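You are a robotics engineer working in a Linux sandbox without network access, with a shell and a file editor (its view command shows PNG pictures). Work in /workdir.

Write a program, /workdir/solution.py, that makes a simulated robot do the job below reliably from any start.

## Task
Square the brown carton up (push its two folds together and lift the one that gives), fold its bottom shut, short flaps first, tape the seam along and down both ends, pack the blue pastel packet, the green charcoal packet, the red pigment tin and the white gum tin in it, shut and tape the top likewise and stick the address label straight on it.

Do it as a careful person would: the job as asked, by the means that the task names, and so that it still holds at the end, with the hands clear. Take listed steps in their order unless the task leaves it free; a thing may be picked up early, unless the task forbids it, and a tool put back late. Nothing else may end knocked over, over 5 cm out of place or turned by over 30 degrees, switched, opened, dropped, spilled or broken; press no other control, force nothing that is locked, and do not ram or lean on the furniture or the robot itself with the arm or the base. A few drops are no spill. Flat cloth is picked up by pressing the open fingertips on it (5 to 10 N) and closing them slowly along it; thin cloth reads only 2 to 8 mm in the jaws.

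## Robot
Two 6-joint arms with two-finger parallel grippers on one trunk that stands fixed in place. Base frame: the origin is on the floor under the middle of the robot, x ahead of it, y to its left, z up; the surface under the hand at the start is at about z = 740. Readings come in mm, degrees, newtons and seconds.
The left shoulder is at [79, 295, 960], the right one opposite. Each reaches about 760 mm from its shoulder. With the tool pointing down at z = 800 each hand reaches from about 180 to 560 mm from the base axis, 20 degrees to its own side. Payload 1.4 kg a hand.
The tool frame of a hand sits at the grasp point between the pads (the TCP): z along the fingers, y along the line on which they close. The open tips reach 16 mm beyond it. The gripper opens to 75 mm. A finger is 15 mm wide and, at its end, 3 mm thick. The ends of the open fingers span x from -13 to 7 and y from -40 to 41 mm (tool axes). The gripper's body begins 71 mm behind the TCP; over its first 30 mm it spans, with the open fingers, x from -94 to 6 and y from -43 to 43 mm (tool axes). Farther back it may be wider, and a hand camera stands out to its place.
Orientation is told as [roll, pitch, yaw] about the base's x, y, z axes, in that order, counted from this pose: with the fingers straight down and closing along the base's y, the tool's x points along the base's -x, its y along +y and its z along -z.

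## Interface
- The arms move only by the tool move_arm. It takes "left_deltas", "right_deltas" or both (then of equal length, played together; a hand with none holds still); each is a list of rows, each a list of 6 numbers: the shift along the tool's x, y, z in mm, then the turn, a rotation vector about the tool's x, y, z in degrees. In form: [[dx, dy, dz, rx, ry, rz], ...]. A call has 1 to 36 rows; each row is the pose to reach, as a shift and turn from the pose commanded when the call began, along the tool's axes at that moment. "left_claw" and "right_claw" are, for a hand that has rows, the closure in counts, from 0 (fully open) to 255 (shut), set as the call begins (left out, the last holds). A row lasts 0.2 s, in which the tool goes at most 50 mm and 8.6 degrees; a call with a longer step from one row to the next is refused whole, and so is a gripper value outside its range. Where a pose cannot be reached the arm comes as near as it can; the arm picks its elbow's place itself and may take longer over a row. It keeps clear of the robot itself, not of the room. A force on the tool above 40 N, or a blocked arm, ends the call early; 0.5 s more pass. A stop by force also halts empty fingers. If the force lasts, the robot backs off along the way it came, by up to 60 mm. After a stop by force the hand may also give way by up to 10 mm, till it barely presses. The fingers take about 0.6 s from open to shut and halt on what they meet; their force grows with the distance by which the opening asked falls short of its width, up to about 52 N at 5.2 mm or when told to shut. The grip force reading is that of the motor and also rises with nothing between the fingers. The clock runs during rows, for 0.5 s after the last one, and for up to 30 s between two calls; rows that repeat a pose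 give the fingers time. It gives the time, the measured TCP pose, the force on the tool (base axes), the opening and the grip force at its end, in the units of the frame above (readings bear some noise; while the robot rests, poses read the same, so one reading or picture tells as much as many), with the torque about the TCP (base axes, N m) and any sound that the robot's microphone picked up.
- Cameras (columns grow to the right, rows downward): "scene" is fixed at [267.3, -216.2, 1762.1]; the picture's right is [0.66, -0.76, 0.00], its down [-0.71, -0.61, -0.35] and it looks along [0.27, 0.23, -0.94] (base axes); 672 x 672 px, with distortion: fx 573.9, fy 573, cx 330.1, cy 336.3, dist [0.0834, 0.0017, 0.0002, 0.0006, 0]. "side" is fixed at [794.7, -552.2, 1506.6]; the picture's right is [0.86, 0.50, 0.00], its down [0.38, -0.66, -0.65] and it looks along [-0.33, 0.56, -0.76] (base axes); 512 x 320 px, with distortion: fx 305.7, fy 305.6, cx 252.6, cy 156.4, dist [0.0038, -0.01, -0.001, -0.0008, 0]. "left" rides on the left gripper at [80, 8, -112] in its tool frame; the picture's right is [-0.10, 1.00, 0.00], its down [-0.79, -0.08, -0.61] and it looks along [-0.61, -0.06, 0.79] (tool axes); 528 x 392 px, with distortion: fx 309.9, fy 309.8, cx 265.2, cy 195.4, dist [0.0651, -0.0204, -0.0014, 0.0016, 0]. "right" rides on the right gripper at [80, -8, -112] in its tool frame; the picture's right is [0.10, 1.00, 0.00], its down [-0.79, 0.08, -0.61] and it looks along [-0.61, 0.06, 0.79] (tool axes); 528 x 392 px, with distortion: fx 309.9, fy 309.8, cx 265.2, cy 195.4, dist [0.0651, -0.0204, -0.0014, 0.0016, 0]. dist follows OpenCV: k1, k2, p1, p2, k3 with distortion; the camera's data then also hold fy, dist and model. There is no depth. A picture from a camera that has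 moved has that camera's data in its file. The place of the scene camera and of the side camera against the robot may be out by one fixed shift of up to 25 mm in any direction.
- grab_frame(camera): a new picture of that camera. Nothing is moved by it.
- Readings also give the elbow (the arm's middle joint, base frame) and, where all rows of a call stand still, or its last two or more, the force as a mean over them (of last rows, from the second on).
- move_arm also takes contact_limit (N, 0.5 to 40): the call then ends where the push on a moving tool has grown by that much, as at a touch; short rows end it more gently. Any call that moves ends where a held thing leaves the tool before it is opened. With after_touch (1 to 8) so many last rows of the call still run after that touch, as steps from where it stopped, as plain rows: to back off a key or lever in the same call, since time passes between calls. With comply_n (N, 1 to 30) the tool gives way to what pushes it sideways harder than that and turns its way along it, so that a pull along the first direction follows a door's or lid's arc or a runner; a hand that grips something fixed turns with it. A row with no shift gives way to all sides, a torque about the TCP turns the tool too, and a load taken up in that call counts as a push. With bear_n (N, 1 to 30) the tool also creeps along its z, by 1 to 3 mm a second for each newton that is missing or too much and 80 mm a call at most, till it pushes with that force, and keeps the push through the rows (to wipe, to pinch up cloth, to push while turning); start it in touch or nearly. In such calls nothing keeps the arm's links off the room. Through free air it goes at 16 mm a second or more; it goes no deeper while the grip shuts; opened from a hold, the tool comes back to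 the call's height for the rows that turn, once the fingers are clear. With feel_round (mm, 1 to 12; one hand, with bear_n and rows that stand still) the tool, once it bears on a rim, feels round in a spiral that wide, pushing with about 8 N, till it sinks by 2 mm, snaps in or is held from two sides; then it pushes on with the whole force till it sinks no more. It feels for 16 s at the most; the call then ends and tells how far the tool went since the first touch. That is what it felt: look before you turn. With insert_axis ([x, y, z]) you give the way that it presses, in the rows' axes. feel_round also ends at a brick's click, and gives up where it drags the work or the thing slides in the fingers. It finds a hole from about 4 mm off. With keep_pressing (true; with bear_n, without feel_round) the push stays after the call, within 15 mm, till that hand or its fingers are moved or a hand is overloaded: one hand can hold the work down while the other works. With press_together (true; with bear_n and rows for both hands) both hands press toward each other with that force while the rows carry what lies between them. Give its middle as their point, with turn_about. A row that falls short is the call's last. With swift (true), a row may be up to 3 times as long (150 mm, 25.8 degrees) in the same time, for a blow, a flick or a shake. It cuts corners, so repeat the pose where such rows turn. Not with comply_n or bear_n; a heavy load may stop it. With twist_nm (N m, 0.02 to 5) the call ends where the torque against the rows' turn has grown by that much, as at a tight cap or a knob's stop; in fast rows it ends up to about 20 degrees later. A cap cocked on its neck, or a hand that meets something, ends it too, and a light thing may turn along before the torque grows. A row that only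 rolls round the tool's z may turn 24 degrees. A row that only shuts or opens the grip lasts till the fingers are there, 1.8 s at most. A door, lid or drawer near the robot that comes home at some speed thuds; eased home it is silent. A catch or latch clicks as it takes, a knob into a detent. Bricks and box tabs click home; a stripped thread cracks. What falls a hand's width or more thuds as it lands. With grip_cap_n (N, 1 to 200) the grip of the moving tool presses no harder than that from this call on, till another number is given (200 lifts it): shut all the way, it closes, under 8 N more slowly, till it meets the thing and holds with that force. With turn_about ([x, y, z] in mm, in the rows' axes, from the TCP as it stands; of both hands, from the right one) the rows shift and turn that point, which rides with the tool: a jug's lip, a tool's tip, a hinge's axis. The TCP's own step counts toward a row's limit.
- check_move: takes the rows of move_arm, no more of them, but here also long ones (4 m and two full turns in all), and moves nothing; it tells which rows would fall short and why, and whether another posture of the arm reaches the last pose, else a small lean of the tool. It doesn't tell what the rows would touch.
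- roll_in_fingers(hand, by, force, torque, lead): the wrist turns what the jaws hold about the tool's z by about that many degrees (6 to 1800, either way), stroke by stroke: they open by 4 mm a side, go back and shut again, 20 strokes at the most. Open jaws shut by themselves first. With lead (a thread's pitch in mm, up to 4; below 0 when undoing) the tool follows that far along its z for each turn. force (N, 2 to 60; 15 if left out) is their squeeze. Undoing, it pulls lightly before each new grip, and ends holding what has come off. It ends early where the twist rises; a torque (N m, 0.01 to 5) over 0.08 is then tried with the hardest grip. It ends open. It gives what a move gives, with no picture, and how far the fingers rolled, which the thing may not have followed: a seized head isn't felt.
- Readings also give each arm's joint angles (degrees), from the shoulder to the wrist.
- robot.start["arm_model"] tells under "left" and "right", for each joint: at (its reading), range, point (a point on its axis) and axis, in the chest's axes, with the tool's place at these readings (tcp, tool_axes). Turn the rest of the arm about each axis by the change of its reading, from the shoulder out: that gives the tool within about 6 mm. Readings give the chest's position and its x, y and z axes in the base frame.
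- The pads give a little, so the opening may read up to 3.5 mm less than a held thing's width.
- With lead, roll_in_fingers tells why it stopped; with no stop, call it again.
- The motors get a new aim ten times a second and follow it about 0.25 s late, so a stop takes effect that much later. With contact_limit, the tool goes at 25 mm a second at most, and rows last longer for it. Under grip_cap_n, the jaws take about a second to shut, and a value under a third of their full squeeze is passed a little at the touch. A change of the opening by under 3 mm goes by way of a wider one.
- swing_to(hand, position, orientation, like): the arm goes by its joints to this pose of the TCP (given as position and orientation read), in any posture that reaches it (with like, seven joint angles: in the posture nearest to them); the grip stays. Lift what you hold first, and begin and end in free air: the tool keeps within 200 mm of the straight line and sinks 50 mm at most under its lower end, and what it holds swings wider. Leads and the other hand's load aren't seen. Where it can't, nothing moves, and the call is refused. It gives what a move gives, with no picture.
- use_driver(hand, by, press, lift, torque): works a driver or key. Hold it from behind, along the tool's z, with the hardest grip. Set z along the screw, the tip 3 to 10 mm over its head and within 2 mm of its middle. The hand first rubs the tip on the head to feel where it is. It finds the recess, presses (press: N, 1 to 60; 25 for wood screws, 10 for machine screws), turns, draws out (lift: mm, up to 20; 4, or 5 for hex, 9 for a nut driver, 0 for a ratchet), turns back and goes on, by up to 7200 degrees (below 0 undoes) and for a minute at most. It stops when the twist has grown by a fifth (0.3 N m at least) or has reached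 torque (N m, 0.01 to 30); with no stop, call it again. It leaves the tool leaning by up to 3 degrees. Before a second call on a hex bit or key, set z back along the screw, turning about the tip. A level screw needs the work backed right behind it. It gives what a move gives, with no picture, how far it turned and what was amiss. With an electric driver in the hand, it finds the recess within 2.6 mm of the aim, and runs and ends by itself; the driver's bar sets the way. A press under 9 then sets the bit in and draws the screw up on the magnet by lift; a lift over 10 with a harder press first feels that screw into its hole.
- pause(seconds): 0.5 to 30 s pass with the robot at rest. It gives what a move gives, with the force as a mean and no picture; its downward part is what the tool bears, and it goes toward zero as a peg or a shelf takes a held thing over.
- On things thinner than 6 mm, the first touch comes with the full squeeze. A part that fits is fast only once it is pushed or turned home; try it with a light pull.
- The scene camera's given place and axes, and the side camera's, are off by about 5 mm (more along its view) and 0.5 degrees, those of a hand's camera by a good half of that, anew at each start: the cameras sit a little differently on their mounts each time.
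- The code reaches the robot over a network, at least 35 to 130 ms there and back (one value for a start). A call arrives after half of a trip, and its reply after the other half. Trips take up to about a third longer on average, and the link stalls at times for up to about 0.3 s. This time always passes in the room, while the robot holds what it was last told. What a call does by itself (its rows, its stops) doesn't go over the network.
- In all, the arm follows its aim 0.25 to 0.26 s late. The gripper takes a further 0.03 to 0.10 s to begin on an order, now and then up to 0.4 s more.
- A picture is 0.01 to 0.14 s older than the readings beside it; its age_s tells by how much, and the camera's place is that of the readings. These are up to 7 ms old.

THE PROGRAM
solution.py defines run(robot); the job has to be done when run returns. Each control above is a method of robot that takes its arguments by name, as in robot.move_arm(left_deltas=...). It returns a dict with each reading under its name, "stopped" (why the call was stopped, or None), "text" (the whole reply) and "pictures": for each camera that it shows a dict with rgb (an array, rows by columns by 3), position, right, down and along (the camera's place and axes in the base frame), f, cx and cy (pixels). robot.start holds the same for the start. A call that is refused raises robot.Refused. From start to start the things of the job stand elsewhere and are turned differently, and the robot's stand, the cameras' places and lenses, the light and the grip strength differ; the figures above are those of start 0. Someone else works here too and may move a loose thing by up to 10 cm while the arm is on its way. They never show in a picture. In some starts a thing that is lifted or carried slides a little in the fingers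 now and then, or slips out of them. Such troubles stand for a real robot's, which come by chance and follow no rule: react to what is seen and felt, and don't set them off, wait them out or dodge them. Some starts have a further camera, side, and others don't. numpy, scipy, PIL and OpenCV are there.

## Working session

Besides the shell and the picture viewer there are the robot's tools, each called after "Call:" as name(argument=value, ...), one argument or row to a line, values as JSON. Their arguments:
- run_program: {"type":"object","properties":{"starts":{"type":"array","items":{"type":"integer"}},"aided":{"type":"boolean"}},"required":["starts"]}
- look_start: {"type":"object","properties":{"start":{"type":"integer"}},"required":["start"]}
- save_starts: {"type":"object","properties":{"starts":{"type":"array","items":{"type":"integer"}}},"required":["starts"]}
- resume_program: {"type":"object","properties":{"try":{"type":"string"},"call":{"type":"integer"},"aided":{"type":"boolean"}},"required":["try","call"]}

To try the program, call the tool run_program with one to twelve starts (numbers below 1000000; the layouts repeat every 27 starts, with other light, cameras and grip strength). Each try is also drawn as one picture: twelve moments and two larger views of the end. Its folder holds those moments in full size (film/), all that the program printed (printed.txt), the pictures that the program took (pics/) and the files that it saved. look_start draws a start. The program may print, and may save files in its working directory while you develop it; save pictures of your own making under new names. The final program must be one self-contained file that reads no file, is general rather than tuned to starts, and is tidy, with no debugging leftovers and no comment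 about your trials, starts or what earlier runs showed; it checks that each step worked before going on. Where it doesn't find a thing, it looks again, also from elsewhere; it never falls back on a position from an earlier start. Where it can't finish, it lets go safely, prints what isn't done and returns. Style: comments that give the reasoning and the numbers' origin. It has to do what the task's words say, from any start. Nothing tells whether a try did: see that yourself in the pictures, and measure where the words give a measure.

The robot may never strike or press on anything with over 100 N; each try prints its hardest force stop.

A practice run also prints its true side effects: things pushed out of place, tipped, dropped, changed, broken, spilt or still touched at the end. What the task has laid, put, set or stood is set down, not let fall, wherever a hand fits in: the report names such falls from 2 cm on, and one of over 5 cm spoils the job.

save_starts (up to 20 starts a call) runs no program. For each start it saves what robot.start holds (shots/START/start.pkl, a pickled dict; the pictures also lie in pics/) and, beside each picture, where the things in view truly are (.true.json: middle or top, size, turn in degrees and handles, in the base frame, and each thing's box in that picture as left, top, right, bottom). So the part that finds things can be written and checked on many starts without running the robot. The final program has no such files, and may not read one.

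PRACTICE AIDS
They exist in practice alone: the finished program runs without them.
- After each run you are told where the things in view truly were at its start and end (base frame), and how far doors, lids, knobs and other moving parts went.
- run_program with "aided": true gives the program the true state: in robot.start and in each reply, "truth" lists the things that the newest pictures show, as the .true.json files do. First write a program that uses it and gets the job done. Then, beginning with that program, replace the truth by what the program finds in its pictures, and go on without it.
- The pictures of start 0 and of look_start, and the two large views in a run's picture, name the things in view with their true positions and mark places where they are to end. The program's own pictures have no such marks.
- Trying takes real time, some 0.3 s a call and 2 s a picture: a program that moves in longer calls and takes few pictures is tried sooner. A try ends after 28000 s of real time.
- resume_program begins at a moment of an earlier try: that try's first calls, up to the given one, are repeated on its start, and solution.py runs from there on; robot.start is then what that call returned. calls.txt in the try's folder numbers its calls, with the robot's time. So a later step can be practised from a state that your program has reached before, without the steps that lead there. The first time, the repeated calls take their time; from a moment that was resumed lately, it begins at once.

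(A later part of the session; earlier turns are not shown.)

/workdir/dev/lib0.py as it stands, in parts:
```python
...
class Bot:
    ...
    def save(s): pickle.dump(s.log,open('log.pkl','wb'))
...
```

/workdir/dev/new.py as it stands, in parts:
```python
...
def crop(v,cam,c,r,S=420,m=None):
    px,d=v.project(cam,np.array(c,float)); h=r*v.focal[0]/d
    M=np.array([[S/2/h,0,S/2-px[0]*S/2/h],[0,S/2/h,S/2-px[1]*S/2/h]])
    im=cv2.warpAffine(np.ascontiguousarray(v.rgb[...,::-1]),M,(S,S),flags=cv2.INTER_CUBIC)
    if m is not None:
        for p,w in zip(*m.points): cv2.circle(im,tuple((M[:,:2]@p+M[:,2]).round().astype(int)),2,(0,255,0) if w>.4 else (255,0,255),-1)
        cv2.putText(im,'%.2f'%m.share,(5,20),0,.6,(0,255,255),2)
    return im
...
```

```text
truly, parts that move: brown carton front bottom flap turns from 90 (shut) to 0 (open) degrees: 0 at the start, -5.9 to 90.5 on the way, 90 at the end; brown carton left bottom flap turns from 90 (shut) to 0 (open) degrees: 0 at the start, 0 to 161.5 on the way, 89.7 at the end; brown carton back bottom flap turns from 90 (shut) to 0 (open) degrees: 0 at the start, -20.8 to 90.5 on the way, 90 at the end; brown carton right bottom flap turns from 90 (shut) to 0 (open) degrees: -0 at the start, -0 to 163.9 on the way, 89.7 at the end; brown carton left wall turns from 90 (shut) to 0 (open) degrees: 2 at the start, 2 to 135 on the way, 87.7 at the end; brown carton back wall turns from 90 (shut) to 0 (open) degrees: 178 at the start, 45 to 178 on the way, 92.3 at the end; brown carton right wall turns from 90 (shut) to 0 (open) degrees: 2 at the start, 2 to 135 on the way, 87.7 at the end; brown carton left top flap turns from 90 (shut) to 0 (open) degrees: 0 at the start, 0 to 162.4 on the way, 98.2 at the end
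the gun has turned in the fingers; trying again

start 1019: the program ran to its end; ended at 1350 s after 701 calls; force stops 0; side effects: none; picture: runs/092_start1019/film.png
truly, at the start (base frame, mm): brown carton middle [484.0, -85.0, 742.0], turned -100.0 degrees; blue pastel packet middle [449.0, 238.0, 752.0], turned 94.0 degrees; brown carton inside top [440.0, -77.0, 828.0], turned -100.0 degrees; green charcoal packet middle [341.0, 206.0, 751.0], turned -136.0 degrees; red pigment tin middle [605.0, 291.0, 761.0], turned -143.0 degrees; white gum tin middle [546.0, 100.0, 758.0], turned -123.0 degrees; address label middle [680.0, 96.0, 815.0], turned -76.0 degrees; brown carton front bottom flap middle [392.0, -68.0, 742.0], turned to 0.0 degrees (shut 90.0, open 0.0); brown carton left bottom flap middle [402.0, -35.0, 749.0], turned to 0.0 degrees (shut 90.0, open 0.0); brown carton back bottom flap middle [362.0, -236.0, 752.0], turned to 0.0 degrees (shut 90.0, open 0.0); brown carton right bottom flap middle [359.0, -271.0, 745.0], turned to -0.0 degrees (shut 90.0, open 0.0); brown carton left wall middle [490.0, -50.0, 749.0], turned to 2.0 degrees (shut 90.0, open 0.0); brown carton back wall middle [454.0, -252.0, 752.0], turned to 178.0 degrees (shut 90.0, open 0.0); brown carton right wall middle [448.0, -287.0, 745.0], turned to 2.0 degrees (shut 90.0, open 0.0); brown carton left top flap middle [579.0, -66.0, 749.0], turned to 0.0 degrees (shut 90.0, open 0.0); brown carton front top flap middle [576.0, -101.0, 742.0], turned to 0.0 degrees (shut 90.0, open 0.0)
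truly, at the end (base frame, mm): brown carton middle [567.0, -180.0, 792.0], turned -59.0 degrees; blue pastel packet middle [528.0, -221.0, 759.0], turned 123.0 degrees; brown carton inside top [493.0, -225.0, 748.0], turned -59.0 degrees; red pigment tin middle [525.0, -210.0, 792.0], turned 159.0 degrees; white gum tin middle [466.0, -247.0, 787.0], turned 179.0 degrees; address label middle [460.0, -249.0, 845.0], turned -148.0 degrees; red tape gun middle [474.0, -487.0, 769.0], turned 10.0 degrees; brown carton back top flap middle [459.0, -253.0, 843.0], turned to 89.9 degrees (shut 90.0, open 0.0); brown carton back wall middle [422.0, -276.0, 792.0], turned to 92.3 degrees (shut 90.0, open 0.0)
truly, parts that move: brown carton front bottom flap turns from 90 (shut) to 0 (open) degrees: 0 at the start, -6.9 to 90.5 on the way, 90 at the end; brown carton left bottom flap turns from 90 (shut) to 0 (open) degrees: 0 at the start, 0 to 162.4 on the way, 89.7 at the end; brown carton back bottom flap turns from 90 (shut) to 0 (open) degrees: 0 at the start, -22 to 90.5 on the way, 90 at the end; brown carton right bottom flap turns from 90 (shut) to 0 (open) degrees: -0 at the start, -0 to 163.9 on the way, 89.7 at the end; brown carton left wall turns from 90 (shut) to 0 (open) degrees: 2 at the start, 2 to 135 on the way, 87.7 at the end; brown carton back wall turns from 90 (shut) to 0 (open) degrees: 178 at the start, 45 to 178 on the way, 92.3 at the end; brown carton right wall turns from 90 (shut) to 0 (open) degrees: 2 at the start, 2 to 135 on the way, 87.7 at the end; brown carton left top flap turns from 90 (shut) to 0 (open) degrees: 0 at the start, 0 to 163.2 on the way, 98.2 at the end

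start 1020: the program ran to its end; ended at 1481 s after 740 calls; force stops 0; side effects: none; picture: runs/092_start1020/film.png
truly, at the start (base frame, mm): brown carton middle [345.0, -164.0, 742.0], turned -57.0 degrees; blue pastel packet middle [386.0, 53.0, 752.0], turned 157.0 degrees; brown carton inside top [307.0, -188.0, 828.0], turned -57.0 degrees; green charcoal packet middle [268.0, 91.0, 751.0], turned -112.0 degrees; red pigment tin middle [432.0, 147.0, 761.0], turned -24.0 degrees; white gum tin middle [487.0, 32.0, 758.0], turned 69.0 degrees; address label middle [580.0, 72.0, 815.0], turned -77.0 degrees; brown carton front bottom flap middle [266.0, -215.0, 742.0], turned to 0.0 degrees (shut 90.0, open 0.0); brown carton left bottom flap middle [250.0, -183.0, 749.0], turned to 0.0 degrees (shut 90.0, open 0.0); brown carton left wall middle [325.0, -134.0, 749.0], turned to 2.0 degrees (shut 90.0, open 0.0); brown carton back bottom flap middle [359.0, -357.0, 752.0], turned to 0.0 degrees (shut 90.0, open 0.0); brown carton back wall middle [438.0, -306.0, 752.0], turned to 178.0 degrees (shut 90.0, open 0.0); brown carton right bottom flap middle [382.0, -384.0, 745.0], turned to -0.0 degrees (shut 90.0, open 0.0); brown carton left top flap middle [401.0, -85.0, 749.0], turned to 0.0 degrees (shut 90.0, open 0.0); brown carton front top flap middle [423.0, -112.0, 742.0], turned to 0.0 degrees (shut 90.0, open 0.0); brown carton back top flap middle [516.0, -254.0, 752.0], turned to 0.0 degrees (shut 90.0, open 0.0)
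truly, at the end (base frame, mm): brown carton middle [545.0, -182.0, 792.0], turned -61.0 degrees; blue pastel packet middle [512.0, -226.0, 758.0], turned 121.0 degrees; brown carton inside top [469.0, -224.0, 748.0], turned -61.0 degrees; green charcoal packet middle [460.0, -253.0, 757.0], turned 119.0 degrees; red pigment tin middle [498.0, -209.0, 790.0], turned -86.0 degrees; white gum tin middle [441.0, -238.0, 785.0], turned 8.0 degrees; address label middle [429.0, -244.0, 846.0], turned -152.0 degrees; red tape gun middle [419.0, -587.0, 769.0], turned 9.0 degrees; brown carton back top flap middle [433.0, -248.0, 843.0], turned to 90.1 degrees (shut 90.0, open 0.0); brown carton back wall middle [395.0, -268.0, 792.0], turned to 91.2 degrees (shut 90.0, open 0.0)
truly, parts that move: brown carton front bottom flap turns from 90 (shut) to 0 (open) degrees: 0 at the start, -8.2 to 90.5 on the way, 90 at the end; brown carton left bottom flap turns from 90 (shut) to 0 (open) degrees: 0 at the start, 0 to 161.6 on the way, 92.6 at the end; brown carton left wall turns from 90 (shut) to 0 (open) degrees: 2 at the start, 2 to 135 on the way, 88.8 at the end; brown carton back bottom flap turns from 90 (shut) to 0 (open) degrees: 0 at the start, -29.6 to 90.5 on the way, 90 at the end; brown carton back wall turns from 90 (shut) to 0 (open) degrees: 178 at the start, 45 to 178 on the way, 91.2 at the end; brown carton right bottom flap turns from 90 (shut) to 0 (open) degrees: -0 at the start, -0.5 to 160.7 on the way, 89.7 at the end; brown carton left top flap turns from 90 (shut) to 0 (open) degrees: 0 at the start, -0.9 to 172 on the way, 103.6 at the end; brown carton front top flap turns from 90 (shut) to 0 (open) degrees: 0 at the start, -6.7 to 90.3 on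 the way, 89.5 at the end

start 1021: the program ran to its end; ended at 1392 s after 727 calls; force stops 0; side effects: none; picture: runs/092_start1021/film.png
truly, at the start (base frame, mm): brown carton middle [454.0, -134.0, 742.0], turned -66.0 degrees; blue pastel packet middle [396.0, 67.0, 752.0], turned -85.0 degrees; brown carton inside top [414.0, -152.0, 828.0], turned -66.0 degrees; green charcoal packet middle [322.0, 219.0, 751.0], turned 46.0 degrees; red pigment tin middle [651.0, -51.0, 761.0], turned -31.0 degrees; white gum tin middle [473.0, 105.0, 758.0], turned -148.0 degrees; address label middle [592.0, 184.0, 815.0], turned -77.0 degrees; brown carton left bottom flap middle [358.0, -139.0, 749.0], turned to 0.0 degrees (shut 90.0, open 0.0); brown carton front bottom flap middle [369.0, -173.0, 742.0], turned to 0.0 degrees (shut 90.0, open 0.0); brown carton left wall middle [440.0, -102.0, 749.0], turned to 2.0 degrees (shut 90.0, open 0.0); brown carton back bottom flap middle [439.0, -327.0, 752.0], turned to 0.0 degrees (shut 90.0, open 0.0); brown carton left top flap middle [522.0, -65.0, 749.0], turned to 0.0 degrees (shut 90.0, open 0.0); brown carton front top flap middle [540.0, -95.0, 742.0], turned to 0.0 degrees (shut 90.0, open 0.0); brown carton back wall middle [524.0, -289.0, 752.0], turned to 178.0 degrees (shut 90.0, open 0.0); brown carton right bottom flap middle [457.0, -358.0, 745.0], turned to -0.0 degrees (shut 90.0, open 0.0); brown carton back top flap middle [610.0, -250.0, 752.0], turned to 0.0 degrees (shut 90.0, open 0.0)
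truly, at the end (base frame, mm): brown carton middle [555.0, -59.0, 792.0], turned -50.0 degrees; blue pastel packet middle [526.0, -106.0, 758.0], turned -46.0 degrees; brown carton inside top [488.0, -114.0, 748.0], turned -50.0 degrees; red pigment tin middle [515.0, -90.0, 790.0], turned -79.0 degrees; white gum tin middle [463.0, -137.0, 787.0], turned 162.0 degrees; address label middle [460.0, -138.0, 845.0], turned -140.0 degrees; red tape gun middle [473.0, -536.0, 769.0], turned 9.0 degrees
truly, parts that move: brown carton left bottom flap turns from 90 (shut) to 0 (open) degrees: 0 at the start, 0 to 160.5 on the way, 89.7 at the end; brown carton front bottom flap turns from 90 (shut) to 0 (open) degrees: 0 at the start, -8.4 to 90.4 on the way, 90 at the end; brown carton left wall turns from 90 (shut) to 0 (open) degrees: 2 at the start, 2 to 135 on the way, 87.9 at the end; brown carton back bottom flap turns from 90 (shut) to 0 (open) degrees: 0 at the start, -22.8 to 90.5 on the way, 90 at the end; brown carton left top flap turns from 90 (shut) to 0 (open) degrees: 0 at the start, 0 to 164.2 on the way, 99.1 at the end; brown carton front top flap turns from 90 (shut) to 0 (open) degrees: 0 at the start, -6.4 to 90.5 on the way, 90.2 at the end; brown carton back wall turns from 90 (shut) to 0 (open) degrees: 178 at the start, 45 to 178 on the way, 92.1 at the end; brown carton right bottom flap turns from 90 (shut) to 0 (open) degrees: -0 at the start, -0 to 165.9 on the way, 89.7 at the end

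start 1022: the program ran to its end; ended at 1407 s after 741 calls; force stops 0; side effects: none; picture: runs/092_start1022/film.png
truly, at the start (base frame, mm): brown carton middle [380.0, -234.0, 742.0], turned -79.0 degrees; blue pastel packet middle [342.0, -7.0, 752.0], turned -62.0 degrees; brown carton inside top [336.0, -243.0, 828.0], turned -79.0 degrees; green charcoal packet middle [532.0, 47.0, 751.0], turned -82.0 degrees; red pigment tin middle [380.0, 151.0, 761.0], turned 69.0 degrees; white gum tin middle [431.0, 3.0, 758.0], turned 91.0 degrees; address label middle [659.0, 20.0, 815.0], turned -82.0 degrees; brown carton left bottom flap middle [285.0, -216.0, 749.0], turned to 0.0 degrees (shut 90.0, open 0.0); brown carton front bottom flap middle [288.0, -252.0, 742.0], turned to 0.0 degrees (shut 90.0, open 0.0); brown carton left wall middle [373.0, -200.0, 749.0], turned to 2.0 degrees (shut 90.0, open 0.0); brown carton back bottom flap middle [319.0, -419.0, 752.0], turned to 0.0 degrees (shut 90.0, open 0.0); brown carton back wall middle [412.0, -401.0, 752.0], turned to 178.0 degrees (shut 90.0, open 0.0); brown carton left top flap middle [462.0, -183.0, 749.0], turned to 0.0 degrees (shut 90.0, open 0.0); brown carton front top flap middle [472.0, -217.0, 742.0], turned to 0.0 degrees (shut 90.0, open 0.0); brown carton back top flap middle [504.0, -384.0, 752.0], turned to 0.0 degrees (shut 90.0, open 0.0); brown carton right top flap middle [506.0, -419.0, 745.0], turned to -0.0 degrees (shut 90.0, open 0.0)
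truly, at the end (base frame, mm): brown carton middle [455.0, -165.0, 792.0], turned -39.0 degrees; blue pastel packet middle [434.0, -220.0, 758.0], turned -36.0 degrees; brown carton inside top [401.0, -233.0, 748.0], turned -39.0 degrees; green charcoal packet middle [397.0, -270.0, 758.0], turned -41.0 degrees; red pigment tin middle [425.0, -208.0, 790.0], turned 37.0 degrees; white gum tin middle [383.0, -264.0, 787.0], turned 23.0 degrees; address label middle [387.0, -264.0, 845.0], turned -128.0 degrees; brown carton back top flap middle [379.0, -271.0, 843.0], turned to 90.3 degrees (shut 90.0, open 0.0); brown carton back wall middle [352.0, -305.0, 792.0], turned to 92.3 degrees (shut 90.0, open 0.0); red tape gun middle [472.0, -638.0, 769.0], turned 9.0 degrees
truly, parts that move: brown carton left bottom flap turns from 90 (shut) to 0 (open) degrees: 0 at the start, 0 to 159.7 on the way, 89.7 at the end; brown carton front bottom flap turns from 90 (shut) to 0 (open) degrees: 0 at the start, -6.7 to 90.4 on the way, 90 at the end; brown carton left wall turns from 90 (shut) to 0 (open) degrees: 2 at the start, 2 to 135 on the way, 87.7 at the end; brown carton back bottom flap turns from 90 (shut) to 0 (open) degrees: 0 at the start, -21.2 to 90.5 on the way, 90 at the end; brown carton back wall turns from 90 (shut) to 0 (open) degrees: 178 at the start, 45 to 178 on the way, 92.3 at the end; brown carton left top flap turns from 90 (shut) to 0 (open) degrees: 0 at the start, 0 to 159 on the way, 95.8 at the end; brown carton front top flap turns from 90 (shut) to 0 (open) degrees: 0 at the start, -6 to 90.4 on the way, 90.2 at the end; brown carton back top flap turns from 90 (shut) to 0 (open) degrees: 0 at the start, -3.2 to 90.5 on the way, 90.3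 at the end
the blue packet was no longer in its place; trying again

start 1023: the program ran to its end; ended at 1292 s after 692 calls; force stops 0; side effects: none; picture: runs/092_start1023/film.png
truly, at the start (base frame, mm): brown carton middle [422.0, -66.0, 742.0], turned -76.0 degrees; blue pastel packet middle [485.0, 227.0, 752.0], turned 111.0 degrees; brown carton inside top [379.0, -77.0, 828.0], turned -76.0 degrees; green charcoal packet middle [371.0, 140.0, 751.0], turned -116.0 degrees; red pigment tin middle [594.0, 139.0, 761.0], turned -25.0 degrees; white gum tin middle [688.0, 16.0, 758.0], turned 163.0 degrees; address label middle [609.0, 274.0, 815.0], turned -74.0 degrees; brown carton left bottom flap middle [326.0, -53.0, 749.0], turned to 0.0 degrees (shut 90.0, open 0.0); brown carton front bottom flap middle [331.0, -88.0, 742.0], turned to 0.0 degrees (shut 90.0, open 0.0); brown carton left wall middle [414.0, -32.0, 749.0], turned to 2.0 degrees (shut 90.0, open 0.0); brown carton back bottom flap middle [372.0, -253.0, 752.0], turned to 0.0 degrees (shut 90.0, open 0.0); brown carton back wall middle [463.0, -231.0, 752.0], turned to 178.0 degrees (shut 90.0, open 0.0); brown carton left top flap middle [501.0, -10.0, 749.0], turned to 0.0 degrees (shut 90.0, open 0.0); brown carton right bottom flap middle [384.0, -287.0, 745.0], turned to -0.0 degrees (shut 90.0, open 0.0); brown carton front top flap middle [513.0, -44.0, 742.0], turned to 0.0 degrees (shut 90.0, open 0.0); brown carton right wall middle [471.0, -265.0, 745.0], turned to 2.0 degrees (shut 90.0, open 0.0)
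truly, at the end (base frame, mm): brown carton middle [539.0, -6.0, 792.0], turned -44.0 degrees; blue pastel packet middle [513.0, -56.0, 758.0], turned 139.0 degrees; brown carton inside top [480.0, -68.0, 748.0], turned -44.0 degrees; green charcoal packet middle [473.0, -101.0, 758.0], turned 136.0 degrees; red pigment tin middle [507.0, -49.0, 791.0], turned -67.0 degrees; white gum tin middle [460.0, -96.0, 787.0], turned 119.0 degrees; address label middle [457.0, -97.0, 845.0], turned -132.0 degrees; red tape gun middle [521.0, -482.0, 769.0], turned 11.0 degrees
truly, parts that move: brown carton left bottom flap turns from 90 (shut) to 0 (open) degrees: 0 at the start, 0 to 157.6 on the way, 89.7 at the end; brown carton front bottom flap turns from 90 (shut) to 0 (open) degrees: 0 at the start, -4.7 to 90.4 on the way, 90 at the end; brown carton left wall turns from 90 (shut) to 0 (open) degrees: 2 at the start, 2 to 135 on the way, 87.8 at the end; brown carton back bottom flap turns from 90 (shut) to 0 (open) degrees: 0 at the start, -23.3 to 90.5 on the way, 90 at the end; brown carton back wall turns from 90 (shut) to 0 (open) degrees: 178 at the start, 45 to 178 on the way, 92.2 at the end; brown carton left top flap turns from 90 (shut) to 0 (open) degrees: 0 at the start, 0 to 159.8 on the way, 96.5 at the end; brown carton right bottom flap turns from 90 (shut) to 0 (open) degrees: -0 at the start, -0 to 165.7 on the way, 89.7 at the end; brown carton front top flap turns from 90 (shut) to 0 (open) degrees: 0 at the start, -6.3 to 90.4 on the way, 90.2 at the end
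```

```bash
cd /workdir; python - <<'EOF'
from PIL import Image,ImageDraw
import glob
ds=sorted(glob.glob('runs/092_*'))
m=Image.new('RGB',(4*400,3*400))
for i,d in enumerate(ds):
    f=sorted(glob.glob(d+'/film/*.png'))[-1]
    im=Image.open(f).convert('RGB').crop((200,130,420,350)).resize((400,400),Image.LANCZOS)
    ImageDraw.Draw(im).text((4,4),d[-4:],fill=(255,0,0)); m.paste(im,(400*(i%4),400*(i//4)))
m.save('v/end092.png')
EOF
```

```text
(no output)
```

View /workdir/v/end092.png

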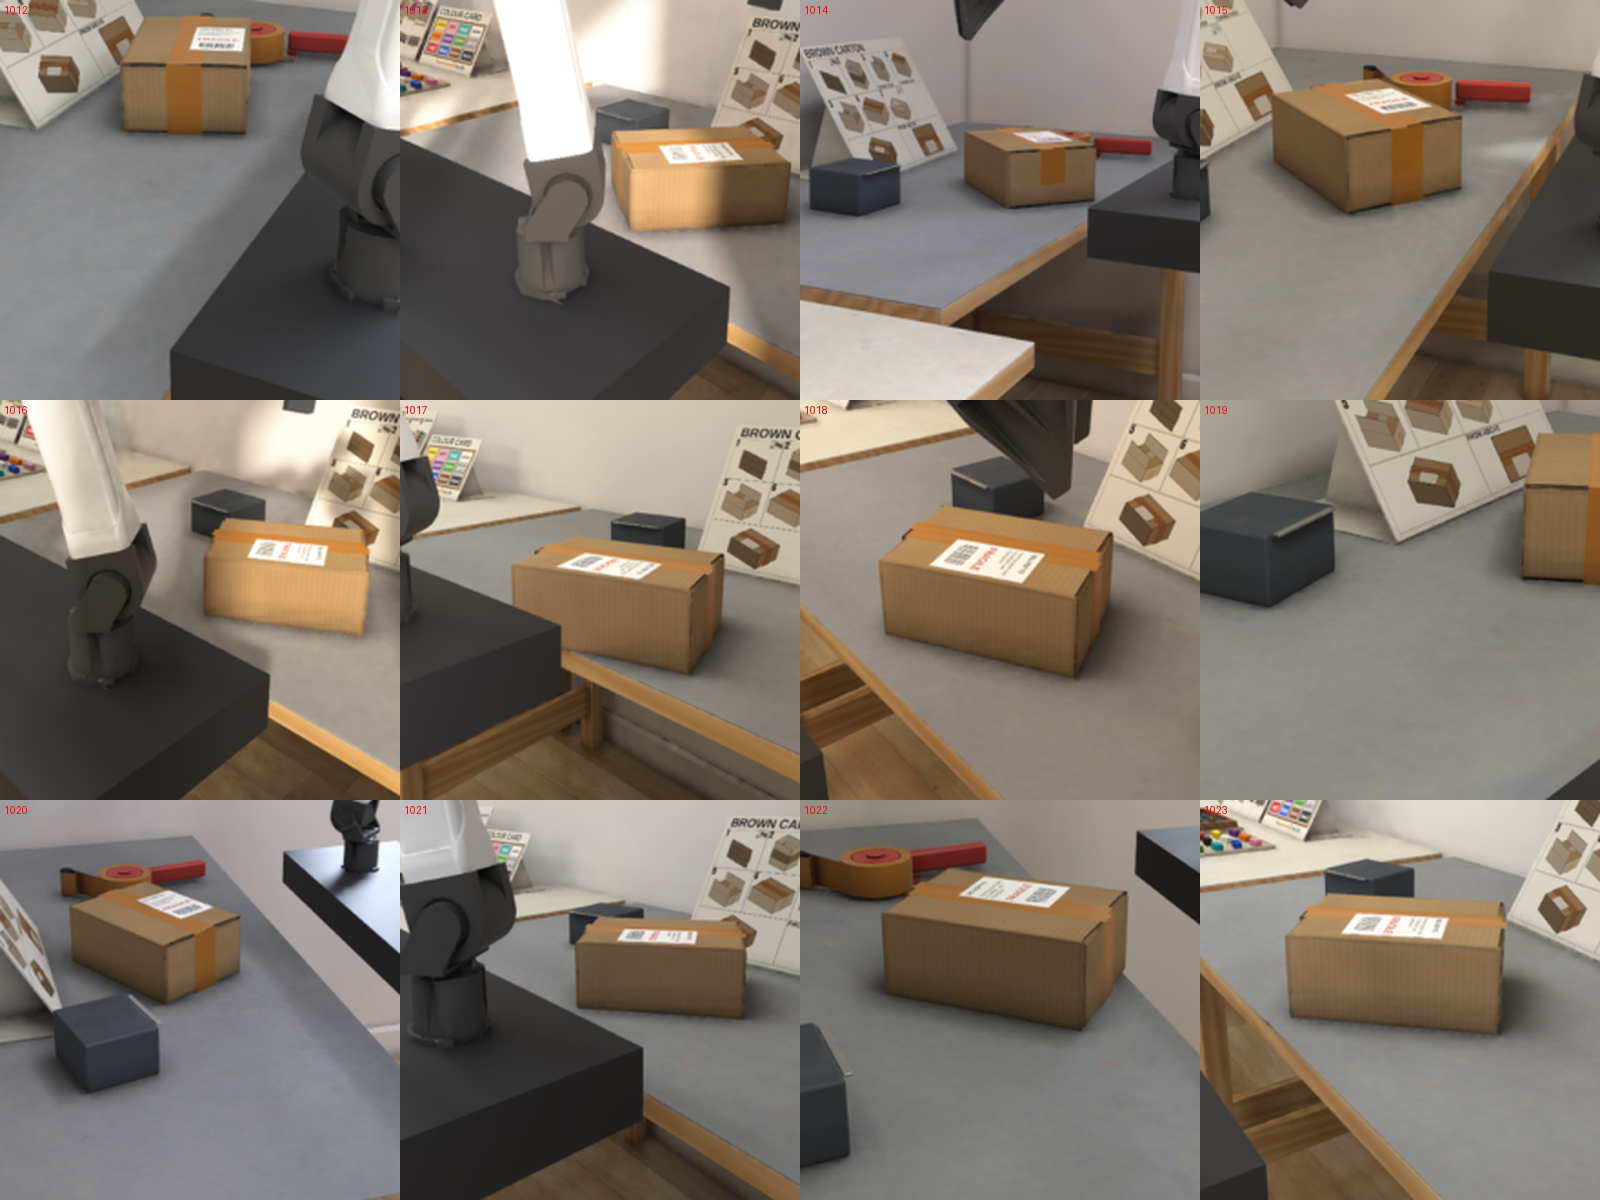

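View /workdir/runs/092_start1014/film.png

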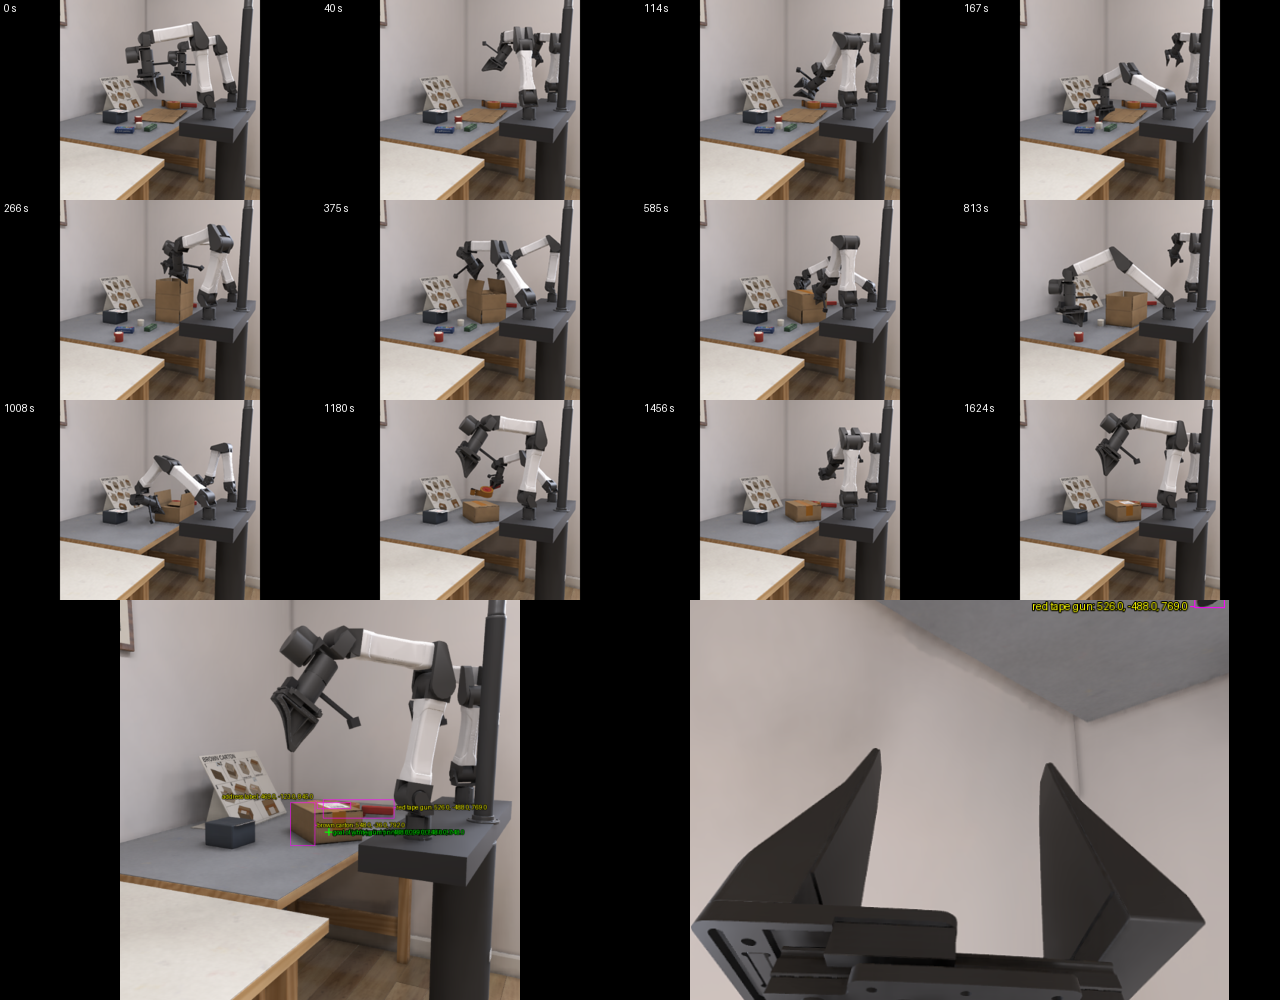

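```bash
cd /workdir; ls runs | tail -15; cat runs/092_start1014/printed.txt; ls runs/092_start1014/film; ls runs/092_start1014/pics | wc -l; cat src/87_taping.py
```

```text
091_start81
091_start82
091_start83
092_start1012
092_start1013
092_start1014
092_start1015
092_start1016
092_start1017
092_start1018
092_start1019
092_start1020
092_start1021
092_start1022
092_start1023
the red tin was no longer in its place; trying again
the red tin was no longer in its place; trying again
the tape does not show all along the seam and down both ends; trying again
00_0s.png
01_40s.png
02_114s.png
03_167s.png
04_266s.png
05_375s.png
06_585s.png
07_813s.png
08_1008s.png
09_1180s.png
10_1456s.png
11_1624s.png
322


# ---------------------------------------------------------------- taping

NOSE_DOWN = np.array([-Z, X, -Y]).T
# The roller's way round the carton: its place along the seam and over the carton's middle, the lean of the gun's
# handle toward the left end, and its push along the seam and up.  It has a radius of 12 mm and lays the tape where it
# presses with over 3 N.  The arm is too soft to follow an edge, so each push fades out toward a place just round it.
RollerKey = namedtuple("RollerKey", "along height lean push lift")
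FIRST_HALF = [RollerKey(*key) for key in ((160, 10, -20, 0, 0), (141, 3, -20, 0, 0), (135.5, 2, -20, -5, 0),
                                          (135.5, 42, -15, -5, 0), (109, 70, -10, 0, 0), (94, 66, -8, 0, -6.5),
                                          (-20, 66, 0, 0, -6.5))]
# At the left end the gun leans far over, and the wrist gives by some 7 mm under the push.
SECOND_HALF = [RollerKey(*key) for key in ((-60, 66, 22, 0, -6), (-92, 66, 46, 0, -5.5), (-141, 29, 50, 0, 0),
                                           (-129, 27, 50, 4.5, 0), (-129, 24, 50, 4.5, -0.5), (-129, -1, 50, 4.5, -1))]
# Tipped back up, the gun brings its blade on to the tape.
CUT, CLEAR = RollerKey(-129, 0, 28, 3, 0), RollerKey(-160, 10, 42, 0, 0)
# Where the left fingertips hold the flaps down: astride the seam, and then on the far flap alone.
ON_SEAM, HOLDING_PUSH, SIDE_PUSH = vec(-80, 0, HEIGHT / 2 + BOARD), 15, vec(-3, 0, -16)


def roller_goal(pose, key, grasp):
    """The right hand's goal for a key of the roller's way, with the carton at a pose."""
    place, axes = chained(pose, (vec(key.along, 0, key.height), about(1, -key.lean) @ NOSE_DOWN @ grasp[1]))
    return Goal(place, axes, pose[1] @ vec(key.push, 0, key.lift))


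def seam_holds(pose):
    return [chained(pose, (ON_SEAM, about(1, -lean) @ DOWN)) for lean in (36, 30, 42, 24, 50)]


def choose_taping_spot(scene, lower):
    """Where the right hand can lead the gun along the whole seam while the left one holds the carton."""
    x, y, yaw = grid(np.arange(370, 540, 10.0), np.arange(-170, 20, 15.0), np.arange(-50, -25, 4.0))
    spots, arms = on_table(x, y, yaw), scene.body.arms
    poses, others = standing(spots, 90, lower, (90, 90)).pose, scene.parts("carton", "gun", *GOODS)
    gunner, room = holding_gun(copy(arms["right"]), TAPING_GRASP), Room(others, Room.CLOSE_GUARD)
    rolling = np.min([ease(gunner, *roller_goal(poses, key, TAPING_GRASP)[:2], room, HANDLE)
                      for key in (*FIRST_HALF[::2], *SECOND_HALF[1::4], CUT, CLEAR)], 0)
    holding = np.max([ease(arms["left"], *hold, Room(others), 75) for hold in seam_holds(poses)], 0)
    outline = carried(spots, FOOTPRINT)
    spare = np.minimum(free_plan([corners_of(part) for part in others])(outline).min(-1) - 30,
                       outline[..., 0].min(-1) - scene.edges[0] + 30)
    # Near the middle, both hands also reach the long flaps and the end walls well.
    liking = -((x - 420) / 130) ** 2 - ((y + 70) / 80) ** 2 - ((yaw + 40) / 22) ** 2
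    k = best_of(2 * rolling + holding + np.minimum(spare, 0) / 8 + liking, "tape the carton")
    return spots[0][k], spots[1][k]


def side_holds(scene, grasp):
    """Goals at which the shut left fingertips press on the far flap, clear of the gun's further way.

    The best comes first; each further one leaves more room between the right hand and the left arm.
    """
    left, right, pose = *scene.body.arms.values(), scene.things["carton"].pose
    postures = np.array([right.joints(*roller_goal(pose, key, grasp)[:2])[0]
                         for key in (FIRST_HALF[-1], *SECOND_HALF, CUT)])
    gunners, wrists = [right.balls(q) for q in postures], right.chain(postures)
    (axes, liking), alongs = cone(-Z, 76, 4000), np.arange(-90, 40, 30)
    places = carried(pose, vec(*[(along, 65, ON_SEAM[2]) for along in alongs]))
    # Held down near its middle, the carton is the least apt to turn.
    scores = np.array([ease(left, place, axes, scene.room(), touching=True) + liking / 2 - abs(along) / 150
                       for place, along in zip(places, alongs)])
    elbow_room = np.zeros(scores.shape)
    for place, score, room in zip(places, scores, elbow_room):
        able = np.isfinite(score)
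        q, raised = (left.joints(place + up * Z, axes[able])[0] for up in (0, 25))
        down = left.balls(q, 0)
        gaps = np.min([ball_gap(left.balls(raised, 0), gunners[0]), *[ball_gap(down, gunner) for gunner in gunners]], 0)
        room[able] = cdist(left.chain(q).points[:, 2], wrists.place + wrists.axes @ vec(-44, 0, -81)).min(1)
        # The robot keeps a hand some 170 mm from the other arm's elbow.
        score[able] += np.where(gaps > 8, np.minimum(gaps / 12, 3) + np.minimum(room[able] - 200, 0) / 20, -np.inf)
    while np.isfinite(scores).any():
        i, k = best_of(scores, "hold the carton beside the gun")
        yield Goal(places[i], axes[k], pose[1] @ SIDE_PUSH)
        scores[elbow_room < elbow_room[i, k] + 10] = -np.inf


def tape_seam(scene):
    """Run tape up the right end, along the seam and down the left end, and cut it."""
    body, arm = scene.body, scene.body.arms["right"]
    fetch_gun(scene)

    def roller(*keys):
        return [roller_goal(scene.things["carton"].pose, key, grasp) for key in keys]

    def roll(key, hold=None):
        """Go on to a key.  Gives the roller's place in the carton's axes."""
        goals = {"right": roller(key)[0]}
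        if hold:
            # The left hand takes up much of the roller's push, which the table's friction alone would barely hold.
            goals["left"] = hold._replace(force=hold.force - goals["right"].force * vec(0.6, 0.6, 0.5))
        body.move(goals, step=8, rows=4)
        scene.check_hold("right")
        carton = scene.things["carton"]
        place = carried(inverse(carton.pose), body.pose("right")[0])[0]
        # Well below the top edge, the roller feels where an end wall really is.
        inward = np.sign(key.push) * (place[2] < 45)
        further = max(0, (place[0] - key.along) * inward - 3) * inward
        scene.things["carton"] = carton.changed(np.r_[further * carton.axes[:, 0], np.zeros(12)])
        return place

    def check_on_seam(place):
        # A gun that gives in the fingers makes the roller seem lower than it is.
        if abs(place[1]) > 20 or not -22 < place[2] - FIRST_HALF[-1].height < 14:
            raise GiveUp("the roller is not on the seam")

    def let_go(hold):
        body.move({"left": [Goal(hold.place + 5 * Z), Goal(hold.place + 40 * Z)]}, rows=2)

    grasp = TAPING_GRASP
    body.travel({"right": roller(RollerKey(170, 105, -2, 0, 0))[0]}, scene.room())
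    scene.check_hold("right")
    grasp = true_grasp(scene)
    scene.in_hand["right"] = scene.in_hand["right"]._replace(grasp=grasp)
    holding_gun(arm, grasp)
    if norm(pose_step(TAPING_GRASP, grasp)[3:]) > 10:
        raise GiveUp("the gun has turned in the fingers")
    carton = see_carton(scene, hands=("left", "left"))

    holds = seam_holds(carton.pose)
    hold = Goal(*holds[best_of([ease(body.arms["left"], place[None], axes[None], scene.room("carton"), 75)[0]
                                for place, axes in holds], "hold the seam")[0]], -HOLDING_PUSH * Z)
    body.travel({"left": Goal(hold.place + 80 * Z, hold.axes)}, scene.room(), {"left": 75})
    body.settle("left")
    scene.carton_doubts = [carton, folded(carton, LONG, 90)]
    body.move({"left": [Goal(hold.place + 42 * Z), Goal(hold.place + 20 * Z, None, -5 * Z), hold]}, rows=3)
    scene.things["carton"] = scene.carton_doubts[-1]

    body.move({"right": roller(RollerKey(175, 60, -15, 0, 0), FIRST_HALF[0])}, step=15)
    body.heard.clear()
    for key in FIRST_HALF[1:]:
        place = roll(key, hold)
        if key.lift:
            check_on_seam(place)

    # While the roller keeps the flaps down, the left hand looks at the carton again and gets out of the gun's way.
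    let_go(hold)
    carton = see_carton(scene, 8, 0, 0, ("left",))
    scene.carton_doubts = [carton]
    check_on_seam(carried(inverse(carton.pose), body.pose("right")[0])[0])
    body.grip("left", 0)
    for hold in side_holds(scene, grasp):
        body.travel({"left": Goal(hold.place + 25 * Z, hold.axes)}, scene.room())
        body.move({"left": [Goal(hold.place + 4 * Z), hold]}, rows=3)
        if body.allowed("right", roller(*SECOND_HALF, CUT, CLEAR)):
            break
        let_go(hold)
    else:
        hold = None
        scene.step_aside("left")
    for key in SECOND_HALF[:-1]:
        place = roll(key)
        # An arm that lags leaves the roller on the top edge; it is led further out till it drops.
        for further in (10, 20, 30) if key.push == key.lift == 0 else ():
            if place[2] > key.height + 19:
                place = roll(key._replace(along=key.along - further))
    # The tape rips as it comes off the roll, and snaps as it parts.  On the last stretch it is low enough to do so.
    broken = "snap" in body.heard
    if roll(SECOND_HALF[-1])[2] > 25:
        raise GiveUp("the roller did not come down the end wall")
    for lean in (CUT.lean, CUT.lean - 10, CUT.lean - 20):
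        if body.heard[-1:] != ["snap"]:
            roll(CUT._replace(lean=lean))
    roll(CLEAR)
    if hold:
        let_go(hold)
    put_gun_back(scene)
    if broken:
        raise GiveUp("the tape broke on the way")


def tape_shows(scene, hand):
    """Whether tape, which is more orange than the board, lies along that hand's half of the seam and down its end."""
    carton, s, views = scene.things["carton"], SIDE[hand], []
    points = vec(*[(s * along, 0, HEIGHT / 2 + BOARD) for along in range(5, 116, 10)],
                 *[(s * (LENGTH / 2 + BOARD), 0, HEIGHT / 2 - down) for down in range(6, 27, 4)])
    on_top, (taped, bare) = np.arange(len(points)) < 12, np.zeros((2, len(points)), bool)
    # Aimed low and a little into the end wall, the camera has to come round to face it.
    aims = carried(carton.pose, points - np.outer(~on_top, vec(8 * s, 0, 30)))
    scene.step_aside(other(hand))
    for _ in range(5):
        views.append(view := scene.look(hand, aims[~taped], distances=(220, 360), unlike=views))
        found, camera = scene.eyes.fit(carton, [view], sliding(carton, 4, 2)), scene.eyes.camera(view)
        pixels, depth = view.project(camera, carried(found.pose, points[:, None] + np.outer(np.arange(-54, 55, 9), Y)))
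        warm = np.where(view.shows(pixels, depth), tones(view.sample(view.image, pixels)[..., :3])[1], np.nan)
        # The tape is 48 mm wide, so it covers the seam well with its middle up to 18 mm to either side.
        stands_out = np.array([warm[:, k - 1:k + 2].min(1) - (warm[:, k - 4] + warm[:, k + 4]) / 2
                               for k in range(4, 9)])
        facing = unit(carried(inverse(found.pose), camera[0])[0] - points[-1])[0] * s
        # Its redness stands out by about 0.5 in the light, and by much less on a wall in the shade.
        taped |= (stands_out > np.where(on_top, 0.2, 0.06)).any(0) & (on_top | (facing > 0.15))
        bare = (bare | on_top | np.isfinite(stands_out).all(0) & (facing > 0.3)) & ~taped
        if min(taped[on_top].mean(), taped[~on_top].mean()) > 0.8:
            break
    return bare[on_top].mean() < 0.2 and bare[~on_top].mean() < 0.6
```

```bash
cd /workdir; cat src/95_run.py; awk '{print}' runs/092_start1014/calls.txt | head -5; ls runs/092_start1014/pics | head -10; cat dev/pic.py
```

```text
# ---------------------------------------------------------------- the job

TRIES = 5


def draw_back(scene):
    """End all pushes and raise the hands off the work; turning the shoulders up is possible from any posture."""
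    body = scene.body
    with suppress(GiveUp):
        body.move({hand: Goal(*body.pose(hand)) for hand in HANDS}, rows=2)
    for hand in HANDS:
        if hand not in scene.in_hand:
            body.grip(hand, body.opening(hand) + 15)
    hands, carton = HANDS, scene.things.get("carton")
    for _ in range(3):
        raised = {hand: between(body.q(hand), body.q(hand) - vec(0, 16, -4, 0, 0, 0), 8) for hand in hands}
        body.play({hand: (rows.clip(*RANGE.T), np.zeros((8, 3))) for hand, rows in raised.items()})
        # A hand that was down in the carton has further to go.
        hands = [hand for hand in hands if carton and norm((body.pose(hand)[0] - carton.place)[:2]) < LENGTH
                 and body.pose(hand)[0][2] < carton.place[2] + HEIGHT / 2 + FLAP + 15]
        if not hands:
            return


def recover(scene):
    """After a mishap: put back what the hands still hold, and find what they have lost or may have moved."""
    for hand in [hand for hand in scene.in_hand if not scene.holds(hand)]:
        scene.lost[hand] = scene.in_hand.pop(hand), scene.body.pose(hand)[0]
        scene.body.arms[hand].empty()
    draw_back(scene)
    for hand, held in list(scene.in_hand.items()):
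        if held.name == "gun":
            put_gun_back(scene)
        elif held.name in GOODS:
            put_back(scene, hand)
    if scene.carton_doubts:
        find_carton(scene)
    for hand, (held, place) in list(scene.lost.items()):
        areas = [(hand, patch(*spot[:2], 250, 250)) for spot in (place, held.thing.place, place)]
        scene.body.grip(hand, 75)
        try:
            scene.hunt(held.name, [], areas + WHOLE_TABLE, fallen=True)
        except GiveUp:
            # What was lost over the open carton and is nowhere on the table has fallen into it.
            within = carried(inverse(scene.things["carton"].pose), place)[0]
            if not (held.name in GOODS and scene.turned_over and norm(within[:2]) < LENGTH / 2):
                raise
            scene.packed[held.name] = within
        del scene.lost[hand]


def attempt(scene, step, *details):
    """Do a step, and again after a mishap."""
    for count in range(TRIES):
        scene.retrying = count > 0
        try:
            if scene.retrying:
                recover(scene)
            return step(scene, *details)
        except (GiveUp, scene.body.robot.Refused) as mishap:
            if count == TRIES - 1:
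                raise GiveUp(mishap) from None
            print(f"{mishap}; trying again")


def find_everything(scene):
    scene.things.clear()
    survey(scene)
    choose_places(scene)


def clear_the_table(scene):
    for name in sorted(GOODS, key=lambda name: norm(scene.things[name].place - shoulder("left"))):
        attempt(scene, park, name)


def square_up(scene):
    if scene.things["carton"].shape[CORNER] < 10:
        lay_out(scene)
    if scene.things["carton"].shape[CORNER] < 82:
        press_open(scene, 142)
        if see_carton(scene, 15, 8, 0).shape[CORNER] < 82:
            raise GiveUp("the carton sprang back")


def stand_carton(scene):
    if scene.things["carton"].build is lying_carton_parts:
        stand_up(scene)
        if see_carton(scene, 15).build is lying_carton_parts:
            raise GiveUp("the carton did not stay standing")


def fold_flaps(scene, creasing, least):
    crease(scene, creasing)
    if see_carton(scene).shape[TOP][list(creasing.flaps.values())].min() < least:
        raise GiveUp("a flap sprang back")


def fold_short_flaps(scene):
    within = 100 if scene.turned_over else 45
    slide_to(scene, scene.folding_spot, within)
    if scene.things["carton"].shape[TOP][::2].max() > -5:
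        spread_long_flaps(scene)
        slide_to(scene, scene.folding_spot, within + 10)
    if scene.retrying:
        # With one flap in already, nothing would meet the push on the other, and the carton would slide away.
        for hand in HANDS:
            crease(scene, SHORT, backing=hand)
            see_carton(scene)
    fold_flaps(scene, SHORT, 70)


def fold_long_flaps(scene):
    slide_to(scene, scene.taping_spots[scene.turned_over], 20)
    fold_flaps(scene, LONG, 35)


def tape_shut(scene):
    slide_to(scene, scene.taping_spots[scene.turned_over], 35)
    tape_seam(scene)
    # The tape's edge can pass for that of a raised flap in one pair of pictures, but hardly in two.
    for _ in range(2):
        scene.things["carton"].shape[TOP] = 90
        if see_carton(scene, flaps=4).shape[TOP][::2].min() > 70:
            break
    else:
        raise GiveUp("a flap has come up under the tape")
    if not all(tape_shows(scene, hand) for hand in HANDS):
        raise GiveUp("the tape does not show all along the seam and down both ends")
    scene.things["carton"].shape[TOP] = 90


def return_gun(scene):
    if not np.isfinite(shifting_ease(scene, scene.things["gun"].pose, listed(scene.gun_home))).any():
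        ready_gun(scene)
    shift_gun(scene, listed(scene.gun_home), 0)


JOB = [("find the things", find_everything),
       ("clear the table", clear_the_table),
       ("square the carton up", square_up),
       ("stand the carton up", stand_carton),
       ("fold the short bottom flaps", fold_short_flaps),
       ("fold the long bottom flaps", fold_long_flaps),
       ("tape the bottom", tape_shut),
       ("turn the carton over", turn_over),
       *[(f"pack the {name}", pack, name) for name in GOODS],
       ("fold the short top flaps", fold_short_flaps),
       ("fold the long top flaps", fold_long_flaps),
       ("tape the top", tape_shut),
       ("put the gun back", return_gun),
       ("lay the label on", lay_label),
       ("press the label on", press_label)]


def run(robot):
    scene = Scene(robot)
    for count, (_, step, *details) in enumerate(JOB):
        try:
            attempt(scene, step, *details)
        except GiveUp as mishap:
            print(f"Gave up, as {mishap}.  Not done: " + ", ".join(entry[0] for entry in JOB[count:]) + ".")
            with suppress(GiveUp, robot.Refused):
                recover(scene)
            return
    with suppress(GiveUp, robot.Refused):
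        scene.step_aside(*HANDS)
1 2.7 s move_arm
2 7.0 s move_arm
3 7.1 s grab_frame
4 8.7 s move_arm
5 8.8 s grab_frame
000_left.json
000_left.png
000_right.json
000_right.png
000_scene.json
000_scene.png
000_side.json
000_side.png
004_right.json
004_right.png
import sys,glob,cv2,numpy as np,os
# pic.py RUN:t0:t1[:cams] ...  pictures between two times
ims=[]; W=int(os.environ.get('W',440))
if os.path.exists('/workdir/v/a.png'): os.remove('/workdir/v/a.png')
for a in sys.argv[1:]:
    r,t0,t1,*c=a.split(':'); d=glob.glob(f'/workdir/runs/{r}')[0]
    f=sorted([x for x in glob.glob(d+'/pics/*.png') if not x.split('/')[-1].startswith('000')],key=lambda x:int(x.split('/')[-1].split('_')[0]))
    T=[float(l.split()[1]) for l in open(d+'/calls.txt') if 'grab' in l][-len(f):]
    for x,t in zip(f,T):
        if float(t0)<=t<=float(t1) and x.split('_')[-1][0] in (c[0] if c else 'lr'):
            i=cv2.imread(x); i=cv2.resize(i[:320] if 'scene' not in x else i[130:537],(W,W*320//528),interpolation=cv2.INTER_AREA); cv2.putText(i,'%.0f %s'%(t,x.split('_')[-1][0]),(3,14),0,.5,(0,255,255),1); ims.append(i)
ims=ims[:12]; c=min(1320//W,len(ims)); ims+=[0*ims[0]]*(-len(ims)%c); cv2.imwrite('/workdir/v/a.png',np.vstack([np.hstack(ims[i:i+c]) for i in range(0,len(ims),c)]))
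```

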